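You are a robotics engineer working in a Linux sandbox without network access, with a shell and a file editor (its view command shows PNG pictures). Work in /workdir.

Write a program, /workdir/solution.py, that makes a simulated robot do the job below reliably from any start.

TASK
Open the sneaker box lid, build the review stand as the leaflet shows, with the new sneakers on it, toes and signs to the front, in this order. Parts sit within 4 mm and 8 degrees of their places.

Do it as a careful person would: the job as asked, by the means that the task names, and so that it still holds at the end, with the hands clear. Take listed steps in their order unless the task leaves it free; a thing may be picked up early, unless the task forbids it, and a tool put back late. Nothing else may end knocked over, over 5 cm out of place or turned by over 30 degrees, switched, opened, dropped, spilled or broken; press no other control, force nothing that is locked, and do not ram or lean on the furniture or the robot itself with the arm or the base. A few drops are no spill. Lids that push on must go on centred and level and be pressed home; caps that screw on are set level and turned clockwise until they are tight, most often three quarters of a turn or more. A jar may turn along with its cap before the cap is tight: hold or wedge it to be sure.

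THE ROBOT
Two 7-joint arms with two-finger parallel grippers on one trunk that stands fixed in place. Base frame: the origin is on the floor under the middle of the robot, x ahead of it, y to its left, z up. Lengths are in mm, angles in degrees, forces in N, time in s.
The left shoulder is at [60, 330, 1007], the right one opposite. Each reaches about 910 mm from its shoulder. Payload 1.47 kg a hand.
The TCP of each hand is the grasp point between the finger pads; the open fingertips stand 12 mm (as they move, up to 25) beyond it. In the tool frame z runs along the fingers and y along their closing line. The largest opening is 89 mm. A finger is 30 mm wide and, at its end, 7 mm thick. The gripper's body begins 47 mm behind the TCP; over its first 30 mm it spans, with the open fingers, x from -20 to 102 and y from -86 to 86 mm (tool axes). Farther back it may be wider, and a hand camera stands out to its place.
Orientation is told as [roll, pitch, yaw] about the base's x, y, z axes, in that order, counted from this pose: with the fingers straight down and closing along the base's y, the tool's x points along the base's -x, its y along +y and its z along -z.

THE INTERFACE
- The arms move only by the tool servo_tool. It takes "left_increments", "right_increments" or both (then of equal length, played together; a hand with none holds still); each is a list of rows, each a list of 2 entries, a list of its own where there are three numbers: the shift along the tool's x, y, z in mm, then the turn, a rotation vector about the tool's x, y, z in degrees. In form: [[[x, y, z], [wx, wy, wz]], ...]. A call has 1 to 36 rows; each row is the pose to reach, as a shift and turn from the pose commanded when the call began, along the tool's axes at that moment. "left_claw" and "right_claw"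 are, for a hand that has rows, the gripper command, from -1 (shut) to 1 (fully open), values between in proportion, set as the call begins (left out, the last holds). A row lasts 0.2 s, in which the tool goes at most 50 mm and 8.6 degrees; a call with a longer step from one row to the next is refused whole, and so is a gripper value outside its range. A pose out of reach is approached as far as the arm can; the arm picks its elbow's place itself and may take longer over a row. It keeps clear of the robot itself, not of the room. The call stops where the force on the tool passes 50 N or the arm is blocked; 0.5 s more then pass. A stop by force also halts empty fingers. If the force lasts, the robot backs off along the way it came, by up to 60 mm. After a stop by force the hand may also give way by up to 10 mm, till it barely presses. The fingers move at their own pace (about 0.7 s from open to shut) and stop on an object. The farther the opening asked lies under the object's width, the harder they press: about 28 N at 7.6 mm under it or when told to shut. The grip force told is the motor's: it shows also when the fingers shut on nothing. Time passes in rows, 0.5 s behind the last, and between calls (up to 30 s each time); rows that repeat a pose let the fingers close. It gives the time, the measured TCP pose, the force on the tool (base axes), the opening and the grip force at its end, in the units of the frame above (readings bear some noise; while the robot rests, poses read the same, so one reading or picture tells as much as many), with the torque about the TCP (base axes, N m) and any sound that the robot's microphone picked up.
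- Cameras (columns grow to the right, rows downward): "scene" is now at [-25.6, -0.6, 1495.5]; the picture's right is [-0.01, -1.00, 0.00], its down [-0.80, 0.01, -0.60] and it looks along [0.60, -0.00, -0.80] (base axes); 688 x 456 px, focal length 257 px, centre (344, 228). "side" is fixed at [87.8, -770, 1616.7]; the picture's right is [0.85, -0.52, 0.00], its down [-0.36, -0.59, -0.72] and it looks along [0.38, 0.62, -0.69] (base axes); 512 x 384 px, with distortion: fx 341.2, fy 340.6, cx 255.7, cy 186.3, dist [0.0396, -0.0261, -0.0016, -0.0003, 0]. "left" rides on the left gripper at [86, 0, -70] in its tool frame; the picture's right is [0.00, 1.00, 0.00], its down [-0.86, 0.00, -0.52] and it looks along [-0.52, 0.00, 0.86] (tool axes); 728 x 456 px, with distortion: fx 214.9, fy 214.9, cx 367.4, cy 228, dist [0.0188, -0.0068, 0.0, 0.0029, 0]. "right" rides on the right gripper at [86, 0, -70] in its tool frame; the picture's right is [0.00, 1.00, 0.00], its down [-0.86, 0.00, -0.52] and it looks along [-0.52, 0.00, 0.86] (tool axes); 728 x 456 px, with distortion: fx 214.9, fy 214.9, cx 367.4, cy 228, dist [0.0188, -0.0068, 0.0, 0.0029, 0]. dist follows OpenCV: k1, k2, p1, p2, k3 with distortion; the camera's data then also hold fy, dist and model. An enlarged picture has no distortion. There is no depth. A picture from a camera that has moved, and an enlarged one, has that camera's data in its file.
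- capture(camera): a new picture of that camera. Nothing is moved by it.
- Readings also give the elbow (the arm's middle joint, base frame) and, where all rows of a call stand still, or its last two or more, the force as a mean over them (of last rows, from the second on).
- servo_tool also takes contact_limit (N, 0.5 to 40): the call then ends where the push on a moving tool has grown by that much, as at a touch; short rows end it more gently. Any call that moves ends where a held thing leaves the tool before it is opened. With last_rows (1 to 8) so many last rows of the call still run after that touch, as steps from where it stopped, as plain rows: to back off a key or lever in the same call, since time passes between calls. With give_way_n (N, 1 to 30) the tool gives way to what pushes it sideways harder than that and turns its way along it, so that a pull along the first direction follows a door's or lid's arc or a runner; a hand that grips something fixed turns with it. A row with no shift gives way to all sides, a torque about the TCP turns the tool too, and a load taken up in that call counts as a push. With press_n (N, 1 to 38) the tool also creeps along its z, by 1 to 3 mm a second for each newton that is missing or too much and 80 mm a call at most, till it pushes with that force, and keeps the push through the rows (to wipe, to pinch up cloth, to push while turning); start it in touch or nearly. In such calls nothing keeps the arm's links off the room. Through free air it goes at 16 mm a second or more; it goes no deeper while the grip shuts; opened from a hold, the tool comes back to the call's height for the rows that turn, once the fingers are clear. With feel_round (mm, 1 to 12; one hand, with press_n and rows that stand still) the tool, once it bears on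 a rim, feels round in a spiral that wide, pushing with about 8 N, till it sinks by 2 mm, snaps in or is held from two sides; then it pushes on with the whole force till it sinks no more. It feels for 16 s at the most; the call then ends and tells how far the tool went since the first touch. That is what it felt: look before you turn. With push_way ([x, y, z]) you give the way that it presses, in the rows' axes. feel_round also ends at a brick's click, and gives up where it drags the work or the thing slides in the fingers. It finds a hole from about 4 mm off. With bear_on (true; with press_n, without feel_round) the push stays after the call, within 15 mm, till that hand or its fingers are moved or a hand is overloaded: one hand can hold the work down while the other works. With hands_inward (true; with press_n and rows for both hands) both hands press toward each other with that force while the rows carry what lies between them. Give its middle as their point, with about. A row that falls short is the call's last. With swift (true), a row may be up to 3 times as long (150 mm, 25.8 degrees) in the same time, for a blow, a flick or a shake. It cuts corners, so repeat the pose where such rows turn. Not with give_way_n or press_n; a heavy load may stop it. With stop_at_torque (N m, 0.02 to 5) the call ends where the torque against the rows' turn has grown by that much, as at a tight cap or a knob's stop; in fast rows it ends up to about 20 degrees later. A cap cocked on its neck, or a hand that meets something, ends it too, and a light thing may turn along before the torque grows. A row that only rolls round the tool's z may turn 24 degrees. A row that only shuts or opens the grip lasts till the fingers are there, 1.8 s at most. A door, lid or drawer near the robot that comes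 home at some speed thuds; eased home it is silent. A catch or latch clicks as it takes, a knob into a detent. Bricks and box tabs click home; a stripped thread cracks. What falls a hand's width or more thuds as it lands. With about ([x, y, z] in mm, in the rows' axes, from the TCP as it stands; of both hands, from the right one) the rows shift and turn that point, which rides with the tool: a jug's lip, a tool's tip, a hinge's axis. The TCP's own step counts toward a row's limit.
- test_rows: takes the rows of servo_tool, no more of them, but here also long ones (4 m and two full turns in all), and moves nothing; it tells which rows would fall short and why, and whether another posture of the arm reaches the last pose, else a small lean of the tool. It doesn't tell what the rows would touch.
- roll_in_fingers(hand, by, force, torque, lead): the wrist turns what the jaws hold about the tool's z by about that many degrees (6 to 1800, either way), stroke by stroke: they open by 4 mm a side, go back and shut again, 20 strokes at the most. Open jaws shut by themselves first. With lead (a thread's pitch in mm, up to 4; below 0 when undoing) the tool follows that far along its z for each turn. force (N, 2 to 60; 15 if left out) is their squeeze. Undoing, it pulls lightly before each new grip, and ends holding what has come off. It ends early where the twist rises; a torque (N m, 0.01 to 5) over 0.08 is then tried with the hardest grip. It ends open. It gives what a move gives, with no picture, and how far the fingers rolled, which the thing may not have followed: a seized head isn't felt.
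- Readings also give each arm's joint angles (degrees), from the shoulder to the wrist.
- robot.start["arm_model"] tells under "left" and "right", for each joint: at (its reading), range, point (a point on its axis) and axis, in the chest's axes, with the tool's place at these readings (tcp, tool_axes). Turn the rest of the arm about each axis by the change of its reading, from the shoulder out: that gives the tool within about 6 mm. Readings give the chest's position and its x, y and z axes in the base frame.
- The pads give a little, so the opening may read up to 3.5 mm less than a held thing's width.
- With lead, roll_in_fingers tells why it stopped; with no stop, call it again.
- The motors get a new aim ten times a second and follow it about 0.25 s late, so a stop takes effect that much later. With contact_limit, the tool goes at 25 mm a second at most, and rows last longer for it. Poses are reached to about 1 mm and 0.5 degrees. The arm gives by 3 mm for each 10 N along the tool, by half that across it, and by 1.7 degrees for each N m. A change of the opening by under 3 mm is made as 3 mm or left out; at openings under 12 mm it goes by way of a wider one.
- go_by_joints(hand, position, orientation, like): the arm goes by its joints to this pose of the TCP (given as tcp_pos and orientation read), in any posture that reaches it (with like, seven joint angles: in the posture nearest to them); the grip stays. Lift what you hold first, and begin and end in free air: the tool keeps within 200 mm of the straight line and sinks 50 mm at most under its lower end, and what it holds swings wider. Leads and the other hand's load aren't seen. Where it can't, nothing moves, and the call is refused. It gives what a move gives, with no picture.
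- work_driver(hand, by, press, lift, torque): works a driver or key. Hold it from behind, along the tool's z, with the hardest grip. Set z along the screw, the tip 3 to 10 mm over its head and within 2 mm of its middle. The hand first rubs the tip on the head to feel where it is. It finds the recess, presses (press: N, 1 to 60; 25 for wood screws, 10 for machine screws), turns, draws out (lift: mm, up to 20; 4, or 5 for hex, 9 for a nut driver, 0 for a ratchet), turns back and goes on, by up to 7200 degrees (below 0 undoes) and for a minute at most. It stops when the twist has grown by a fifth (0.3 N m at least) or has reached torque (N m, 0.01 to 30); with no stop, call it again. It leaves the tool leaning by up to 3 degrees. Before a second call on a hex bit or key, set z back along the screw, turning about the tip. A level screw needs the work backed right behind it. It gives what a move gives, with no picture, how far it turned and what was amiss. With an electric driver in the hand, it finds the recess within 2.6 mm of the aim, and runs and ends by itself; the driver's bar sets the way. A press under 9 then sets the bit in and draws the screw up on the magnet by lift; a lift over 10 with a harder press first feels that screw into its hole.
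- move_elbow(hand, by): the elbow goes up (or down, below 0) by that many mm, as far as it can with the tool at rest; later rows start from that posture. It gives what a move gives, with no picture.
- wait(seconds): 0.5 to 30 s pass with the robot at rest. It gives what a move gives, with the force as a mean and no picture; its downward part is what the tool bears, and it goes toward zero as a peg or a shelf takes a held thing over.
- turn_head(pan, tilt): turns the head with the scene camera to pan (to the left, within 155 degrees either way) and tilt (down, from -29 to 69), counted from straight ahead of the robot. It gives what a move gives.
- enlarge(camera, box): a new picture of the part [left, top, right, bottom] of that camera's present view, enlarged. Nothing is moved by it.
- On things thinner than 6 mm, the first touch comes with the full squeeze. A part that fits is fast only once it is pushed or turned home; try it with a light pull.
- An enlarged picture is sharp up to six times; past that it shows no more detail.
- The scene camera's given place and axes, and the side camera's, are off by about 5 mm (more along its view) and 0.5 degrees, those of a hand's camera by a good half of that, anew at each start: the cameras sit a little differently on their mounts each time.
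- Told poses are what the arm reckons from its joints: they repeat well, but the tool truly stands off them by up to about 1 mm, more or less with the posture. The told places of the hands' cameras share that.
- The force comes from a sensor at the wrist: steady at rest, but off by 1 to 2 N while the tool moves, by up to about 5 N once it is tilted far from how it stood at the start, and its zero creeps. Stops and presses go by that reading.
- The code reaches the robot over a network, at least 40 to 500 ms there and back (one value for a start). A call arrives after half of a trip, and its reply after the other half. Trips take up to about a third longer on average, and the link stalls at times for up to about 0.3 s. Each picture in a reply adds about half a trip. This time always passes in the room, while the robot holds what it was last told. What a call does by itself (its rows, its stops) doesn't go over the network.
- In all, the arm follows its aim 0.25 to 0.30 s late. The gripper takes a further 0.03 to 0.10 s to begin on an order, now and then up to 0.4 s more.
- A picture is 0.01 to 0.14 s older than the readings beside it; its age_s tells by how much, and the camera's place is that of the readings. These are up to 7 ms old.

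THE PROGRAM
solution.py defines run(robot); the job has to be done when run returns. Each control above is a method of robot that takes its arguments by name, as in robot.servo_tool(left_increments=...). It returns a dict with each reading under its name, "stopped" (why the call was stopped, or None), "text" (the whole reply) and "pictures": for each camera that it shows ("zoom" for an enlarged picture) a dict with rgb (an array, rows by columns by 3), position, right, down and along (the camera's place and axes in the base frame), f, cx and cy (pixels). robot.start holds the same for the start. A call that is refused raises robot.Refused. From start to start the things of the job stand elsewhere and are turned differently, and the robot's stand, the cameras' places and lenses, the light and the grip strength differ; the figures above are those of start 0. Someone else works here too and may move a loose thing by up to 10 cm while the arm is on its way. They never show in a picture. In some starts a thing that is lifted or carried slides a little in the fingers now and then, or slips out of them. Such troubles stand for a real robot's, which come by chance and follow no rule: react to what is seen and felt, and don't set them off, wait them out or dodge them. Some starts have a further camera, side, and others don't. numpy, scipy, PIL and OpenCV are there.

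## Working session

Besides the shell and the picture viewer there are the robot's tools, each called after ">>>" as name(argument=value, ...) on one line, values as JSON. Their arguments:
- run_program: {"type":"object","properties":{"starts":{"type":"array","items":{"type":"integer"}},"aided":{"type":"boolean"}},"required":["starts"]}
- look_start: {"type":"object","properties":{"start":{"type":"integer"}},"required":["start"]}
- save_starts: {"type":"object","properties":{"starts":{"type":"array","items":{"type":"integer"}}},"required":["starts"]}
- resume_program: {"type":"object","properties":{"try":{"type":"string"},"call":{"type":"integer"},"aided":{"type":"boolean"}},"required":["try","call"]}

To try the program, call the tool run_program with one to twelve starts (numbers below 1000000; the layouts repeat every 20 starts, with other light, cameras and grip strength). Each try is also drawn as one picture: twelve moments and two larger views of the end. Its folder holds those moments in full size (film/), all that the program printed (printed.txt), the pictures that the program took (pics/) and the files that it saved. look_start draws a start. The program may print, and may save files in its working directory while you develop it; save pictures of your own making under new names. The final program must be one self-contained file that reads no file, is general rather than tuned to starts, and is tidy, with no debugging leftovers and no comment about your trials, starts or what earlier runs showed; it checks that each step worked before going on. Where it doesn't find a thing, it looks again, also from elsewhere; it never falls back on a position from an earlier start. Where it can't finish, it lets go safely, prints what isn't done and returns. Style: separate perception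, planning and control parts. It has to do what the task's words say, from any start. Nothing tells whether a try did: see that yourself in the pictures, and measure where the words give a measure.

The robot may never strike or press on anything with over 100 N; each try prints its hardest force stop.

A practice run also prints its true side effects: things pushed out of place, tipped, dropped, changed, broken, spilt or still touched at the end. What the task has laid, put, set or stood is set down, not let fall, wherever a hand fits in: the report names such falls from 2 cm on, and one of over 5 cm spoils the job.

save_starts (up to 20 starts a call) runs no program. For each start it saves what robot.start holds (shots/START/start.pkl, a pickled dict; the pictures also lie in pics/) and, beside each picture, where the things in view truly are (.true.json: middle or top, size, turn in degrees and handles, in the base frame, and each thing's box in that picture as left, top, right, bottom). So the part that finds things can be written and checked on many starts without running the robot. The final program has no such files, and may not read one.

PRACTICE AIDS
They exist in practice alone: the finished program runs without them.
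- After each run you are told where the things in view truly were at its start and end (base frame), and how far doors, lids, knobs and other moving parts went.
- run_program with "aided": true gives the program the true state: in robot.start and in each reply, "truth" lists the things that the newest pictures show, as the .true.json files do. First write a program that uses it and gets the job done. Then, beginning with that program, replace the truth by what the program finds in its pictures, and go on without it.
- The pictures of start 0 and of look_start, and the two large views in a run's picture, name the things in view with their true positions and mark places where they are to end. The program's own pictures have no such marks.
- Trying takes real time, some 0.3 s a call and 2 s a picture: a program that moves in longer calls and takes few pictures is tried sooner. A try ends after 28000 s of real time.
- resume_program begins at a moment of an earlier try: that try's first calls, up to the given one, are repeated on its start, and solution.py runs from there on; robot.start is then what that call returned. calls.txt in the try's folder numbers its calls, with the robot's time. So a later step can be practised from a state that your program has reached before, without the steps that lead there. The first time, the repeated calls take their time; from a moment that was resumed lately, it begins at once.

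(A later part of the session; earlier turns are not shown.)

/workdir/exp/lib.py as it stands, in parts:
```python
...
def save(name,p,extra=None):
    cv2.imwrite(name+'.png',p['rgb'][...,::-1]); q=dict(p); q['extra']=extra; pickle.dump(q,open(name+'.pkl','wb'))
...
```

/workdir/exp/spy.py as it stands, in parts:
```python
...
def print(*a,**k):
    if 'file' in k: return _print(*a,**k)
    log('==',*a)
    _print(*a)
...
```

View /workdir/pics/ends040.png

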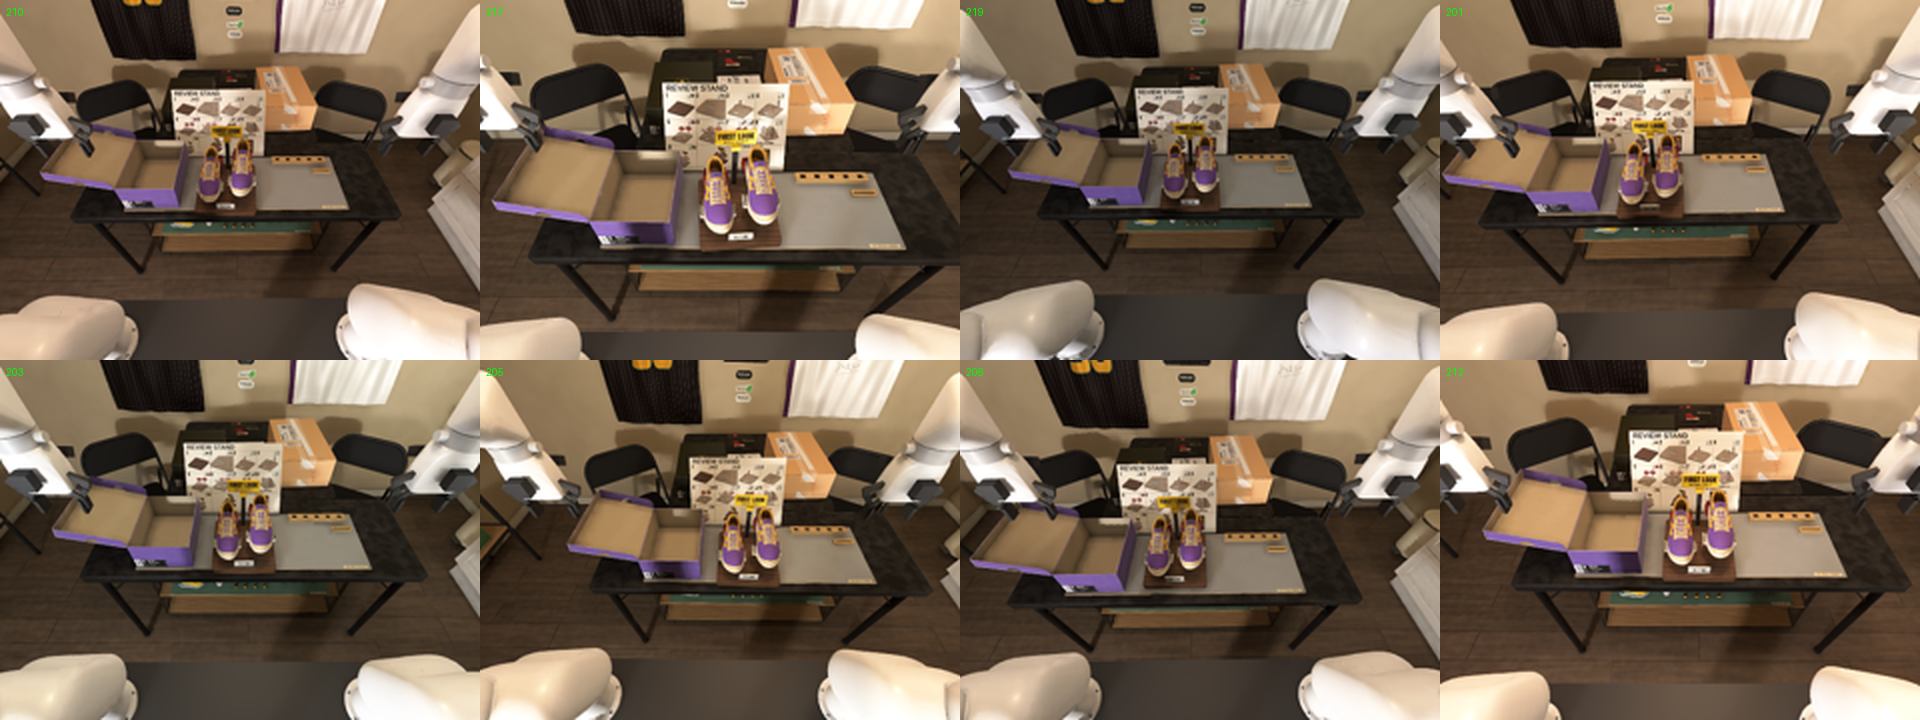

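>>> run_program(starts=[220,222,224,227,228,229,231,233,235,236])

```text
start 220: the program ran to its end; ended at 665 s after 401 calls; force stops 0; side effects: none; picture: runs/041_start220/film.png
truly, at the start (base frame, mm): sneaker box lid middle [545.0, 221.0, 831.0], turned to -0.0 degrees (shut 0.0, open 165.0); stand base middle [504.0, -48.0, 728.0], turned -98.0 degrees; short stand post middle [763.0, -313.0, 735.0], turned -116.0 degrees; short stand post middle [732.0, -486.0, 735.0], turned 91.0 degrees; heel rest middle [521.0, -251.0, 735.0], turned 96.0 degrees; toe rest middle [440.0, -290.0, 732.0], turned -90.0 degrees; long stand post middle [663.0, -340.0, 761.0], turned -90.0 degrees; long stand post middle [663.0, -390.0, 761.0], turned -90.0 degrees; heel rest middle [748.0, -393.0, 729.0], turned -73.0 degrees; toe rest middle [421.0, -512.0, 732.0], turned -116.0 degrees; sign mast middle [663.0, -490.0, 811.0], turned -90.0 degrees; title sign middle [601.0, -325.0, 749.0], turned -90.0 degrees; score plate middle [597.0, -485.0, 738.0], turned -90.0 degrees
truly, at the end (base frame, mm): sneaker box lid middle [546.0, 462.0, 872.0], turned to 165.0 degrees (shut 0.0, open 165.0); stand base middle [507.0, -54.0, 728.0], turned -94.0 degrees; short stand post middle [609.0, 1.0, 747.0], turned -94.0 degrees; short stand post middle [477.0, 10.0, 747.0], turned 86.0 degrees; heel rest middle [604.0, -123.0, 816.0], turned -95.0 degrees; toe rest middle [469.0, -113.0, 813.0], turned -94.0 degrees; right trail sneaker middle [511.0, 7.0, 826.0], turned 176.0 degrees; long stand post middle [600.0, -123.0, 767.0], turned -94.0 degrees; long stand post middle [468.0, -113.0, 767.0], turned 176.0 degrees; heel rest middle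 [613.0, 0.0, 776.0], turned -94.0 degrees; toe rest middle [477.0, 10.0, 773.0], turned 86.0 degrees; left trail sneaker middle [503.0, -117.0, 866.0], turned 177.0 degrees; sign mast middle [614.0, -62.0, 817.0], turned -94.0 degrees; title sign middle [614.0, -62.0, 930.0], turned -94.0 degrees; score plate middle [399.0, -46.0, 744.0], turned -94.0 degrees; sneaker box middle [545.0, 237.0, 775.0], turned -90.0 degrees
truly, parts that move: sneaker box lid turns from 0 (shut) to 165 (open) degrees: -0 at the start, -0 to 165 on the way, 165 at the end; left long carton flap turns from 0 (shut) to 160 (open) degrees: 0 at the start, 0 to 0 on the way, 0 at the end; right long carton flap turns from 0 (shut) to 160 (open) degrees: 0 at the start, 0 to 0 on the way, 0 at the end
done: the box is open and the stand is built

start 222: the program ran to its end; ended at 883 s after 435 calls; force stops 0; side effects: none; picture: runs/041_start222/film.png
truly, at the start (base frame, mm): sneaker box lid middle [495.0, 221.0, 831.0], turned to -0.0 degrees (shut 0.0, open 165.0); stand base middle [495.0, -60.0, 728.0], turned -90.0 degrees; short stand post middle [615.0, -231.0, 741.0], turned 180.0 degrees; short stand post middle [517.0, -549.0, 741.0], turned -25.0 degrees; heel rest middle [481.0, -285.0, 735.0], turned -90.0 degrees; toe rest middle [390.0, -290.0, 732.0], turned -90.0 degrees; long stand post middle [613.0, -340.0, 761.0], turned -90.0 degrees; long stand post middle [613.0, -390.0, 761.0], turned -90.0 degrees; heel rest middle [692.0, -410.0, 729.0], turned -76.0 degrees; toe rest middle [419.0, -512.0, 732.0], turned -31.0 degrees; sign mast middle [613.0, -490.0, 811.0], turned -90.0 degrees; title sign middle [551.0, -325.0, 749.0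], turned -90.0 degrees; score plate middle [547.0, -485.0, 738.0], turned -90.0 degrees
truly, at the end (base frame, mm): sneaker box lid middle [497.0, 462.0, 872.0], turned to 165.0 degrees (shut 0.0, open 165.0); stand base middle [495.0, -60.0, 728.0], turned -90.0 degrees; short stand post middle [461.0, 2.0, 747.0], turned 180.0 degrees; short stand post middle [593.0, 2.0, 747.0], turned -1.0 degrees; heel rest middle [597.0, -122.0, 816.0], turned -90.0 degrees; toe rest middle [461.0, -122.0, 813.0], turned -90.0 degrees; right trail sneaker middle [495.0, 2.0, 826.0], turned 180.0 degrees; long stand post middle [593.0, -122.0, 767.0], turned -90.0 degrees; long stand post middle [461.0, -122.0, 767.0], turned -90.0 degrees; heel rest middle [597.0, 2.0, 776.0], turned -90.0 degrees; toe rest middle [461.0, 2.0, 773.0], turned -90.0 degrees; left trail sneaker middle [495.0, -122.0, 866.0], turned 180.0 degrees; sign mast middle [603.0, -60.0, 817.0], turned -90.0 degrees; title sign middle [603.0, -60.0, 930.0], turned -90.0 degrees; score plate middle [387.0, -60.0, 744.0], turned -90.0 degrees; sneaker box middle [495.0, 238.0, 775.0], turned -91.0 degrees
truly, parts that move: sneaker box lid turns from 0 (shut) to 165 (open) degrees: -0 at the start, -0 to 165 on the way, 165 at the end; front short carton flap turns from 0 (shut) to 160 (open) degrees: -0 at the start, -0 to -0 on the way, -0 at the end
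trying to place the rear long post: the long post slipped out
trying to place the rear long post: the long post slipped out
done: the box is open and the stand is built

start 224: the program ran to its end; ended at 642 s after 383 calls; force stops 0; side effects: none; picture: runs/041_start224/film.png
truly, at the start (base frame, mm): sneaker box lid middle [495.0, 321.0, 831.0], turned to -0.0 degrees (shut 0.0, open 165.0); stand base middle [495.0, 40.0, 728.0], turned -90.0 degrees; short stand post middle [636.0, -155.0, 741.0], turned 6.0 degrees; short stand post middle [430.0, -305.0, 741.0], turned 80.0 degrees; heel rest middle [434.0, -228.0, 735.0], turned 9.0 degrees; toe rest middle [368.0, -146.0, 732.0], turned 167.0 degrees; long stand post middle [613.0, -240.0, 761.0], turned -90.0 degrees; long stand post middle [613.0, -290.0, 761.0], turned -90.0 degrees; heel rest middle [432.0, -425.0, 735.0], turned 0.0 degrees; toe rest middle [684.0, -387.0, 726.0], turned 108.0 degrees; sign mast middle [613.0, -390.0, 811.0], turned -90.0 degrees; title sign middle [551.0, -225.0, 749.0], turned -90.0 degrees; score plate middle [547.0, -385.0, 738.0], turned -90.0 degrees
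truly, at the end (base frame, mm): sneaker box lid middle [497.0, 562.0, 872.0], turned to 165.0 degrees (shut 0.0, open 165.0); stand base middle [495.0, 40.0, 728.0], turned -90.0 degrees; short stand post middle [593.0, 102.0, 747.0], turned 0.0 degrees; short stand post middle [461.0, 102.0, 747.0], turned 180.0 degrees; heel rest middle [597.0, 102.0, 776.0], turned -90.0 degrees; toe rest middle [461.0, 102.0, 773.0], turned 90.0 degrees; right trail sneaker middle [495.0, 102.0, 826.0], turned -180.0 degrees; long stand post middle [593.0, -22.0, 767.0], turned -90.0 degrees; long stand post middle [461.0, -22.0, 767.0], turned -90.0 degrees; heel rest middle [597.0, -22.0, 816.0], turned -90.0 degrees; toe rest middle [461.0, -22.0, 813.0], turned -90.0 degrees; left trail sneaker middle [494.0, -22.0, 866.0], turned -180.0 degrees; sign mast middle [603.0, 40.0, 817.0], turned -90.0 degrees; title sign middle [603.0, 40.0, 930.0], turned -90.0 degrees; score plate middle [387.0, 40.0, 744.0], turned -90.0 degrees; sneaker box middle [495.0, 338.0, 775.0], turned -90.0 degrees
truly, parts that move: sneaker box lid turns from 0 (shut) to 165 (open) degrees: -0 at the start, -0 to 165 on the way, 165 at the end; right long carton flap turns from 0 (shut) to 160 (open) degrees: 0 at the start, 0 to 0 on the way, 0 at the end
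done: the box is open and the stand is built

start 227: the program ran to its end; ended at 642 s after 395 calls; force stops 0; side effects: none; picture: runs/041_start227/film.png
truly, at the start (base frame, mm): sneaker box lid middle [645.0, 221.0, 831.0], turned to -0.0 degrees (shut 0.0, open 165.0); stand base middle [645.0, -60.0, 728.0], turned -90.0 degrees; short stand post middle [862.0, -273.0, 735.0], turned 144.0 degrees; short stand post middle [662.0, -354.0, 741.0], turned 92.0 degrees; heel rest middle [631.0, -285.0, 735.0], turned -90.0 degrees; toe rest middle [521.0, -268.0, 732.0], turned 96.0 degrees; long stand post middle [763.0, -340.0, 761.0], turned -90.0 degrees; long stand post middle [763.0, -390.0, 761.0], turned -90.0 degrees; heel rest middle [631.0, -415.0, 735.0], turned -90.0 degrees; toe rest middle [849.0, -390.0, 726.0], turned -26.0 degrees; sign mast middle [763.0, -490.0, 811.0], turned -90.0 degrees; title sign middle [701.0, -325.0, 749.0], turned -90.0 degrees; score plate middle [697.0, -485.0, 738.0], turned -90.0 degrees
truly, at the end (base frame, mm): sneaker box lid middle [646.0, 461.0, 872.0], turned to 165.0 degrees (shut 0.0, open 165.0); stand base middle [602.0, -58.0, 728.0], turned -90.0 degrees; short stand post middle [569.0, 4.0, 747.0], turned -180.0 degrees; short stand post middle [701.0, 4.0, 747.0], turned 180.0 degrees; heel rest middle [704.0, -120.0, 816.0], turned -90.0 degrees; toe rest middle [568.0, 4.0, 773.0], turned 90.0 degrees; right trail sneaker middle [601.0, 4.0, 826.0], turned -180.0 degrees; long stand post middle [700.0, -120.0, 767.0], turned -90.0 degrees; long stand post middle [568.0, -120.0, 767.0], turned 180.0 degrees; heel rest middle [704.0, 3.0, 776.0], turned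 -90.0 degrees; toe rest middle [568.0, -120.0, 813.0], turned 91.0 degrees; left trail sneaker middle [603.0, -119.0, 866.0], turned -179.0 degrees; sign mast middle [711.0, -58.0, 817.0], turned 0.0 degrees; title sign middle [710.0, -58.0, 930.0], turned -90.0 degrees; score plate middle [495.0, -57.0, 744.0], turned -90.0 degrees
truly, parts that move: sneaker box lid turns from 0 (shut) to 165 (open) degrees: -0 at the start, -0 to 165 on the way, 165 at the end; front short carton flap turns from 0 (shut) to 160 (open) degrees: -0 at the start, -0 to -0 on the way, -0 at the end
done: the box is open and the stand is built

start 228: the program ran to its end; ended at 725 s after 393 calls; force stops 0; side effects: none; picture: runs/041_start228/film.png
truly, at the start (base frame, mm): sneaker box lid middle [545.0, 271.0, 831.0], turned to -0.0 degrees (shut 0.0, open 165.0); stand base middle [545.0, -10.0, 728.0], turned -90.0 degrees; short stand post middle [612.0, -186.0, 741.0], turned -16.0 degrees; short stand post middle [510.0, -560.0, 735.0], turned 77.0 degrees; heel rest middle [530.0, -235.0, 735.0], turned -90.0 degrees; toe rest middle [403.0, -208.0, 732.0], turned -118.0 degrees; long stand post middle [663.0, -290.0, 761.0], turned -90.0 degrees; long stand post middle [663.0, -340.0, 761.0], turned -90.0 degrees; heel rest middle [419.0, -365.0, 735.0], turned 60.0 degrees; toe rest middle [646.0, -583.0, 726.0], turned 176.0 degrees; sign mast middle [663.0, -440.0, 811.0], turned -90.0 degrees; title sign middle [601.0, -275.0, 749.0], turned -90.0 degrees; score plate middle [597.0, -435.0, 738.0], turned -90.0 degrees
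truly, at the end (base frame, mm): sneaker box lid middle [546.0, 511.0, 872.0], turned to 165.0 degrees (shut 0.0, open 165.0); stand base middle [545.0, -10.0, 728.0], turned -90.0 degrees; short stand post middle [643.0, 52.0, 747.0], turned -90.0 degrees; short stand post middle [511.0, 52.0, 747.0], turned 90.0 degrees; heel rest middle [647.0, 52.0, 776.0], turned -90.0 degrees; toe rest middle [511.0, -72.0, 813.0], turned 90.0 degrees; right trail sneaker middle [544.0, 51.0, 826.0], turned -180.0 degrees; long stand post middle [643.0, -72.0, 767.0], turned -90.0 degrees; long stand post middle [511.0, -72.0, 767.0], turned -90.0 degrees; heel rest middle [647.0, -72.0, 816.0], turned -90.0 degrees; toe rest middle [511.0, 52.0, 773.0], turned -90.0 degrees; left trail sneaker middle [544.0, -71.0, 866.0], turned -180.0 degrees; sign mast middle [653.0, -10.0, 817.0], turned 0.0 degrees; title sign middle [653.0, -10.0, 930.0], turned -90.0 degrees; score plate middle [437.0, -10.0, 744.0], turned -90.0 degrees; sneaker box middle [545.0, 287.0, 775.0], turned -90.0 degrees
truly, parts that move: sneaker box lid turns from 0 (shut) to 165 (open) degrees: -0 at the start, -0 to 165 on the way, 165 at the end
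trying to place the left toe rest: the fingers shut to 0 mm instead of 42
done: the box is open and the stand is built

start 229: the program ran to its end; ended at 674 s after 391 calls; force stops 0; side effects: none; picture: runs/041_start229/film.png
truly, at the start (base frame, mm): sneaker box lid middle [545.0, 271.0, 831.0], turned to -0.0 degrees (shut 0.0, open 165.0); stand base middle [545.0, -10.0, 728.0], turned -90.0 degrees; short stand post middle [762.0, -278.0, 735.0], turned 42.0 degrees; short stand post middle [602.0, -373.0, 741.0], turned 12.0 degrees; heel rest middle [530.0, -235.0, 735.0], turned -90.0 degrees; toe rest middle [445.0, -275.0, 732.0], turned -81.0 degrees; long stand post middle [663.0, -290.0, 761.0], turned -90.0 degrees; long stand post middle [663.0, -340.0, 761.0], turned -90.0 degrees; heel rest middle [529.0, -515.0, 733.0], turned 44.0 degrees; toe rest middle [479.0, -392.0, 732.0], turned -144.0 degrees; sign mast middle [663.0, -440.0, 811.0], turned -90.0 degrees; title sign middle [601.0, -275.0, 749.0], turned -90.0 degrees; score plate middle [597.0, -435.0, 738.0], turned -90.0 degrees
truly, at the end (base frame, mm): sneaker box lid middle [546.0, 512.0, 872.0], turned to 165.0 degrees (shut 0.0, open 165.0); stand base middle [541.0, -16.0, 728.0], turned -91.0 degrees; short stand post middle [640.0, 46.0, 747.0], turned 89.0 degrees; short stand post middle [508.0, 47.0, 747.0], turned 90.0 degrees; heel rest middle [642.0, -78.0, 816.0], turned -91.0 degrees; toe rest middle [506.0, -77.0, 813.0], turned -91.0 degrees; right trail sneaker middle [540.0, 46.0, 826.0], turned 180.0 degrees; long stand post middle [638.0, -79.0, 767.0], turned -91.0 degrees; long stand post middle [506.0, -77.0, 767.0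], turned 179.0 degrees; heel rest middle [643.0, 45.0, 776.0], turned -91.0 degrees; toe rest middle [508.0, 47.0, 773.0], turned -90.0 degrees; left trail sneaker middle [539.0, -77.0, 866.0], turned 179.0 degrees; sign mast middle [649.0, -17.0, 817.0], turned -90.0 degrees; title sign middle [649.0, -17.0, 930.0], turned -90.0 degrees; score plate middle [433.0, -14.0, 744.0], turned -91.0 degrees; sneaker box middle [545.0, 287.0, 775.0], turned -90.0 degrees
truly, parts that move: sneaker box lid turns from 0 (shut) to 165 (open) degrees: -0 at the start, -0 to 165 on the way, 165 at the end; front short carton flap turns from 0 (shut) to 160 (open) degrees: -0 at the start, -0 to -0 on the way, -0 at the end
trying to place the right heel rest: the heel rest is not seen where it was
done: the box is open and the stand is built

start 231: the program ran to its end; ended at 755 s after 382 calls; force stops 0; side effects: none; picture: runs/041_start231/film.png
truly, at the start (base frame, mm): sneaker box lid middle [495.0, 371.0, 831.0], turned to -0.0 degrees (shut 0.0, open 165.0); stand base middle [495.0, 90.0, 728.0], turned -90.0 degrees; short stand post middle [529.0, -76.0, 741.0], turned 66.0 degrees; short stand post middle [432.0, -258.0, 741.0], turned -27.0 degrees; heel rest middle [726.0, -172.0, 729.0], turned 109.0 degrees; toe rest middle [462.0, -140.0, 732.0], turned 178.0 degrees; long stand post middle [613.0, -190.0, 761.0], turned -90.0 degrees; long stand post middle [613.0, -240.0, 761.0], turned -90.0 degrees; heel rest middle [496.0, -444.0, 729.0], turned -11.0 degrees; toe rest middle [358.0, -268.0, 732.0], turned -69.0 degrees; sign mast middle [613.0, -340.0, 811.0], turned -90.0 degrees; title sign middle [551.0, -175.0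, 749.0], turned -90.0 degrees; score plate middle [547.0, -335.0, 738.0], turned -90.0 degrees
truly, at the end (base frame, mm): sneaker box lid middle [498.0, 613.0, 872.0], turned to 165.0 degrees (shut 0.0, open 165.0); stand base middle [495.0, 90.0, 728.0], turned -90.0 degrees; short stand post middle [593.0, 152.0, 747.0], turned 0.0 degrees; short stand post middle [461.0, 152.0, 747.0], turned -90.0 degrees; heel rest middle [597.0, 28.0, 816.0], turned -90.0 degrees; toe rest middle [462.0, 152.0, 773.0], turned -90.0 degrees; right trail sneaker middle [495.0, 151.0, 826.0], turned 180.0 degrees; long stand post middle [593.0, 28.0, 767.0], turned -90.0 degrees; long stand post middle [461.0, 28.0, 767.0], turned -90.0 degrees; heel rest middle [597.0, 152.0, 776.0], turned -90.0 degrees; toe rest middle [461.0, 28.0, 813.0], turned -90.0 degrees; left trail sneaker middle [495.0, 27.0, 866.0], turned -180.0 degrees; sign mast middle [603.0, 90.0, 817.0], turned 0.0 degrees; title sign middle [603.0, 90.0, 930.0], turned -90.0 degrees; score plate middle [387.0, 90.0, 744.0], turned -90.0 degrees; sneaker box middle [495.0, 388.0, 775.0], turned -91.0 degrees
truly, parts that move: sneaker box lid turns from 0 (shut) to 165 (open) degrees: -0 at the start, -0 to 165 on the way, 165 at the end
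done: the box is open and the stand is built

start 233: the program ran to its end; ended at 757 s after 445 calls; force stops 0; side effects: none; picture: runs/041_start233/film.png
truly, at the start (base frame, mm): sneaker box lid middle [645.0, 321.0, 831.0], turned to -0.0 degrees (shut 0.0, open 165.0); stand base middle [645.0, 40.0, 728.0], turned -90.0 degrees; short stand post middle [836.0, -194.0, 735.0], turned -25.0 degrees; short stand post middle [770.0, -449.0, 741.0], turned -166.0 degrees; heel rest middle [630.0, -185.0, 735.0], turned -90.0 degrees; toe rest middle [517.0, -196.0, 732.0], turned 124.0 degrees; long stand post middle [763.0, -240.0, 761.0], turned -90.0 degrees; long stand post middle [763.0, -290.0, 761.0], turned -90.0 degrees; heel rest middle [843.0, -299.0, 729.0], turned -150.0 degrees; toe rest middle [621.0, -423.0, 732.0], turned 74.0 degrees; sign mast middle [763.0, -390.0, 811.0], turned -90.0 degrees; title sign middle [701.0, -225.0, 749.0], turned -90.0 degrees; score plate middle [697.0, -385.0, 738.0], turned -90.0 degrees
truly, at the end (base frame, mm): sneaker box lid middle [648.0, 562.0, 872.0], turned to 165.0 degrees (shut 0.0, open 165.0); stand base middle [603.0, 40.0, 728.0], turned -90.0 degrees; short stand post middle [569.0, 102.0, 747.0], turned 90.0 degrees; short stand post middle [701.0, 102.0, 747.0], turned -180.0 degrees; heel rest middle [705.0, 102.0, 776.0], turned -89.0 degrees; toe rest middle [569.0, 102.0, 773.0], turned 90.0 degrees; right trail sneaker middle [602.0, 102.0, 826.0], turned -180.0 degrees; long stand post middle [701.0, -22.0, 767.0], turned -90.0 degrees; long stand post middle [569.0, -22.0, 767.0], turned 0.0 degrees; heel rest middle [705.0, -22.0, 816.0], turned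 -90.0 degrees; toe rest middle [569.0, -22.0, 813.0], turned -90.0 degrees; left trail sneaker middle [603.0, -22.0, 866.0], turned -179.0 degrees; sign mast middle [711.0, 40.0, 817.0], turned -90.0 degrees; title sign middle [711.0, 40.0, 930.0], turned -90.0 degrees; score plate middle [495.0, 40.0, 744.0], turned -90.0 degrees; sneaker box middle [645.0, 338.0, 775.0], turned -91.0 degrees
truly, parts that move: sneaker box lid turns from 0 (shut) to 165 (open) degrees: -0 at the start, -0 to 165 on the way, 165 at the end; left long carton flap turns from 0 (shut) to 160 (open) degrees: 0 at the start, 0 to 0 on the way, 0 at the end
done: the box is open and the stand is built

start 235: the program ran to its end; ended at 801 s after 479 calls; force stops 0; side effects: none; picture: runs/041_start235/film.png
truly, at the start (base frame, mm): sneaker box lid middle [582.0, 273.0, 831.0], turned to -0.0 degrees (shut 0.0, open 165.0); stand base middle [570.0, -46.0, 728.0], turned -91.0 degrees; short stand post middle [805.0, -271.0, 735.0], turned -39.0 degrees; short stand post middle [760.0, -457.0, 718.0], turned -111.0 degrees; heel rest middle [569.0, -233.0, 735.0], turned -90.0 degrees; toe rest middle [479.0, -238.0, 732.0], turned -90.0 degrees; long stand post middle [702.0, -288.0, 761.0], turned -90.0 degrees; long stand post middle [702.0, -338.0, 761.0], turned -90.0 degrees; heel rest middle [589.0, -511.0, 733.0], turned 81.0 degrees; toe rest middle [488.0, -407.0, 732.0], turned 83.0 degrees; sign mast middle [703.0, -438.0, 811.0], turned -90.0 degrees; title sign middle [640.0, -273.0, 749.0], turned -90.0 degrees; score plate middle [637.0, -433.0, 738.0], turned -90.0 degrees
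truly, at the end (base frame, mm): sneaker box lid middle [582.0, 513.0, 872.0], turned to 165.0 degrees (shut 0.0, open 165.0); stand base middle [570.0, -46.0, 728.0], turned -91.0 degrees; short stand post middle [670.0, 14.0, 747.0], turned 89.0 degrees; short stand post middle [538.0, 17.0, 747.0], turned 89.0 degrees; heel rest middle [674.0, 14.0, 776.0], turned -92.0 degrees; toe rest middle [535.0, -107.0, 813.0], turned -92.0 degrees; right trail sneaker middle [572.0, 16.0, 826.0], turned 179.0 degrees; long stand post middle [535.0, -107.0, 767.0], turned -92.0 degrees; long stand post middle [667.0, -110.0, 767.0], turned -92.0 degrees; heel rest middle [671.0, -110.0, 816.0], turned -92.0 degrees; toe rest middle [538.0, 17.0, 773.0], turned -91.0 degrees; left trail sneaker middle [570.0, -107.0, 866.0], turned 179.0 degrees; sign mast middle [678.0, -48.0, 817.0], turned -1.0 degrees; title sign middle [678.0, -48.0, 930.0], turned -92.0 degrees; score plate middle [463.0, -43.0, 744.0], turned -91.0 degrees; sneaker box middle [582.0, 289.0, 775.0], turned -90.0 degrees
truly, parts that move: sneaker box lid turns from 0 (shut) to 165 (open) degrees: -0 at the start, -0 to 165 on the way, 165 at the end; left long carton flap turns from 0 (shut) to 160 (open) degrees: 0 at the start, 0 to 0 on the way, 0 at the end; right long carton flap turns from 0 (shut) to 160 (open) degrees: 0 at the start, 0 to 0 on the way, 0 at the end
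trying to place the left sneaker: it is not seen to sit right
trying to place the left sneaker: it is not seen to sit right
done: the box is open and the stand is built

start 236: the program ran to its end; ended at 699 s after 394 calls; force stops 0; side effects: none; picture: runs/041_start236/film.png
truly, at the start (base frame, mm): sneaker box lid middle [495.0, 271.0, 831.0], turned to -0.0 degrees (shut 0.0, open 165.0); stand base middle [491.0, -41.0, 728.0], turned 91.0 degrees; short stand post middle [624.0, -186.0, 741.0], turned -19.0 degrees; short stand post middle [357.0, -472.0, 741.0], turned 51.0 degrees; heel rest middle [480.0, -235.0, 735.0], turned -90.0 degrees; toe rest middle [390.0, -240.0, 732.0], turned -90.0 degrees; long stand post middle [613.0, -290.0, 761.0], turned -90.0 degrees; long stand post middle [613.0, -340.0, 761.0], turned -90.0 degrees; heel rest middle [470.0, -458.0, 735.0], turned -169.0 degrees; toe rest middle [390.0, -380.0, 732.0], turned -90.0 degrees; sign mast middle [613.0, -440.0, 811.0], turned -90.0 degrees; title sign middle [551.0, -275.0, 749.0], turned -90.0 degrees; score plate middle [547.0, -435.0, 738.0], turned -90.0 degrees
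truly, at the end (base frame, mm): sneaker box lid middle [496.0, 512.0, 872.0], turned to 165.0 degrees (shut 0.0, open 165.0); stand base middle [476.0, -6.0, 728.0], turned -89.0 degrees; short stand post middle [572.0, 59.0, 747.0], turned -89.0 degrees; short stand post middle [440.0, 55.0, 747.0], turned 2.0 degrees; heel rest middle [576.0, 59.0, 776.0], turned -89.0 degrees; toe rest middle [441.0, 55.0, 773.0], turned -88.0 degrees; right trail sneaker middle [472.0, 54.0, 826.0], turned -178.0 degrees; long stand post middle [443.0, -69.0, 767.0], turned -89.0 degrees; long stand post middle [575.0, -66.0, 767.0], turned -89.0 degrees; heel rest middle [579.0, -65.0, 816.0], turned -89.0 degrees; toe rest middle [443.0, -68.0, 813.0], turned -89.0 degrees; left trail sneaker middle [477.0, -68.0, 866.0], turned -178.0 degrees; sign mast middle [584.0, -3.0, 817.0], turned -88.0 degrees; title sign middle [584.0, -3.0, 930.0], turned -88.0 degrees; score plate middle [368.0, -8.0, 744.0], turned -89.0 degrees; sneaker box middle [495.0, 287.0, 775.0], turned -90.0 degrees
truly, parts that move: sneaker box lid turns from 0 (shut) to 165 (open) degrees: -0 at the start, -0 to 165 on the way, 165 at the end
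done: the box is open and the stand is built
```

```bash
cd /workdir && md5sum solution.py runs/041_start236/solution.py runs/040_start210/solution.py && python3 - <<'E'
import numpy as np
from PIL import Image, ImageDraw
D={220:[(507,-54,-94),(511,7,176),(503,-117,177),(614,-62,-94),(399,-46,-94)],
222:[(495,-60,-90),(495,2,180),(495,-122,180),(603,-60,-90),(387,-60,-90)],
224:[(495,40,-90),(495,102,-180),(494,-22,-180),(603,40,-90),(387,40,-90)],
227:[(602,-58,-90),(601,4,-180),(603,-119,-179),(710,-58,-90),(495,-57,-90)],
228:[(545,-10,-90),(544,51,-180),(544,-71,-180),(653,-10,-90),(437,-10,-90)],
229:[(541,-16,-91),(540,46,180),(539,-77,179),(649,-17,-90),(433,-14,-91)],
231:[(495,90,-90),(495,151,180),(495,27,-180),(603,90,-90),(387,90,-90)],
233:[(603,40,-90),(602,102,-180),(603,-22,-179),(711,40,-90),(495,40,-90)],
235:[(570,-46,-91),(572,16,179),(570,-107,179),(678,-48,-92),(463,-43,-91)],
236:[(476,-6,-89),(472,54,-178),(477,-68,-178),(584,-3,-88),(368,-8,-89)]}
for s,(b,*parts) in D.items():
    v=np.subtract(parts[2][:2],parts[3][:2]); a=np.arctan2(v[1],v[0])
    R=np.array([[np.cos(a),np.sin(a)],[-np.sin(a),np.cos(a)]]); out=[]
    for p,xy,y0 in zip(parts,((0,62),(0,-62),(108,0),(-108,0)),(180,180,-90,-90)):
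        e=R@np.subtract(p[:2],b[:2])-xy
        out.append(f"{np.hypot(*e):.1f}mm {(p[2]-np.degrees(a)-y0+180)%360-180:+.0f}deg")
    print(s,f"base {np.degrees(a):+.1f} |"," | ".join(out))
m=Image.new('RGB',(5*384,2*288))
for k,s in enumerate(D):
    im=Image.open(f'runs/041_start{s}/film.png').convert('RGB').crop((1000,410,1240,590)).resize((384,288),Image.LANCZOS)
    ImageDraw.Draw(im).text((6,6),str(s),fill=(0,255,0))
    m.paste(im,(k%5*384,k//5*288))
m.save('pics/ends041.png')
E
grep -H "trying" runs/04[01]_*/printed.txt
```

```text
ab64de2aa90642a353296f75350bc444  solution.py
ab64de2aa90642a353296f75350bc444  runs/041_start236/solution.py
ab64de2aa90642a353296f75350bc444  runs/040_start210/solution.py
220 base -4.3 | 1.0mm +0deg | 1.3mm +1deg | 0.7mm +0deg | 0.3mm +0deg
222 base +0.0 | 0.0mm +0deg | 0.0mm +0deg | 0.0mm +0deg | 0.0mm +0deg
224 base +0.0 | 0.0mm +0deg | 1.0mm +0deg | 0.0mm +0deg | 0.0mm +0deg
227 base -0.3 | 1.3mm +0deg | 1.6mm +1deg | 0.5mm +0deg | 1.1mm +0deg
228 base +0.0 | 1.4mm +0deg | 1.4mm +0deg | 0.0mm +0deg | 0.0mm +0deg
229 base -0.8 | 1.9mm +1deg | 1.5mm -0deg | 0.5mm +1deg | 0.5mm -0deg
231 base +0.0 | 1.0mm +0deg | 1.0mm +0deg | 0.0mm +0deg | 0.0mm +0deg
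233 base +0.0 | 1.0mm +0deg | 0.0mm +1deg | 0.0mm +0deg | 0.0mm +0deg
235 base -1.3 | 0.6mm +0deg | 1.7mm +0deg | 0.5mm -1deg | 1.1mm +0deg
236 base +1.3 | 3.2mm +1deg | 0.4mm +1deg | 0.5mm +1deg | 0.5mm -0deg
runs/040_start201/printed.txt:trying to place the left sneaker: it is not seen to sit right
runs/040_start203/printed.txt:trying to place the front short post: it does not come to stand
runs/040_start203/printed.txt:trying to place the left heel rest: the heel rest is not seen where it was
runs/040_start206/printed.txt:trying to place the right toe rest: it is not seen to sit right
runs/040_start214/printed.txt:trying to place the front short post: the mast is not seen where it was
runs/040_start214/printed.txt:trying to place the front short post: the long post slipped out
runs/040_start214/printed.txt:trying to place the front short post: no grasp fits
runs/040_start214/printed.txt:trying to place the rear long post: the right hand did not arrive: out of reach
runs/040_start214/printed.txt:trying to place the title sign: the title sign is not seen where it was
runs/040_start218/printed.txt:trying to place the front short post: the short post slipped out
runs/040_start218/printed.txt:trying to place the right sneaker: the right sneaker slipped out
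runs/041_start222/printed.txt:trying to place the rear long post: the long post slipped out
runs/041_start222/printed.txt:trying to place the rear long post: the long post slipped out
runs/041_start228/printed.txt:trying to place the left toe rest: the fingers shut to 0 mm instead of 42
runs/041_start229/printed.txt:trying to place the right heel rest: the heel rest is not seen where it was
runs/041_start235/printed.txt:trying to place the left sneaker: it is not seen to sit right
runs/041_start235/printed.txt:trying to place the left sneaker: it is not seen to sit right
```

View /workdir/pics/ends041.png

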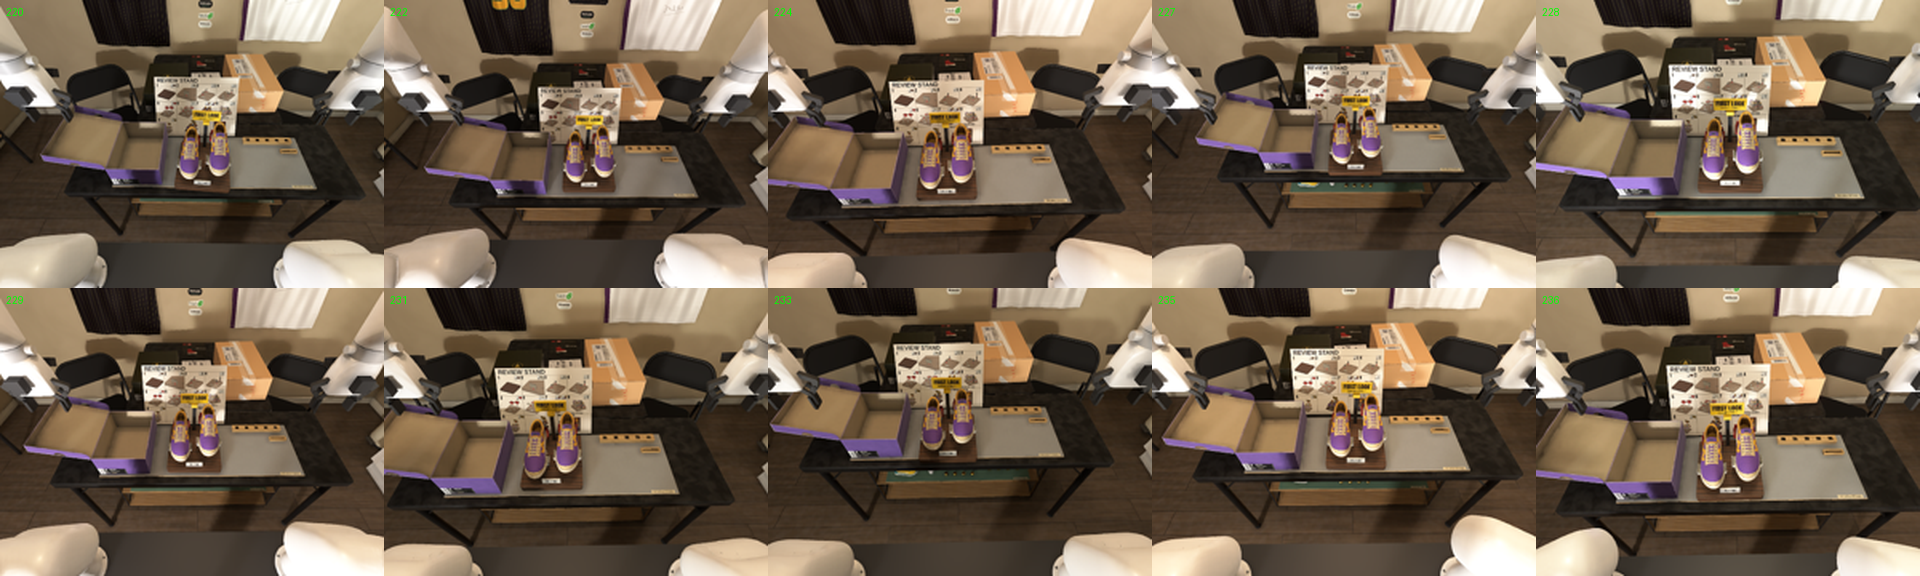

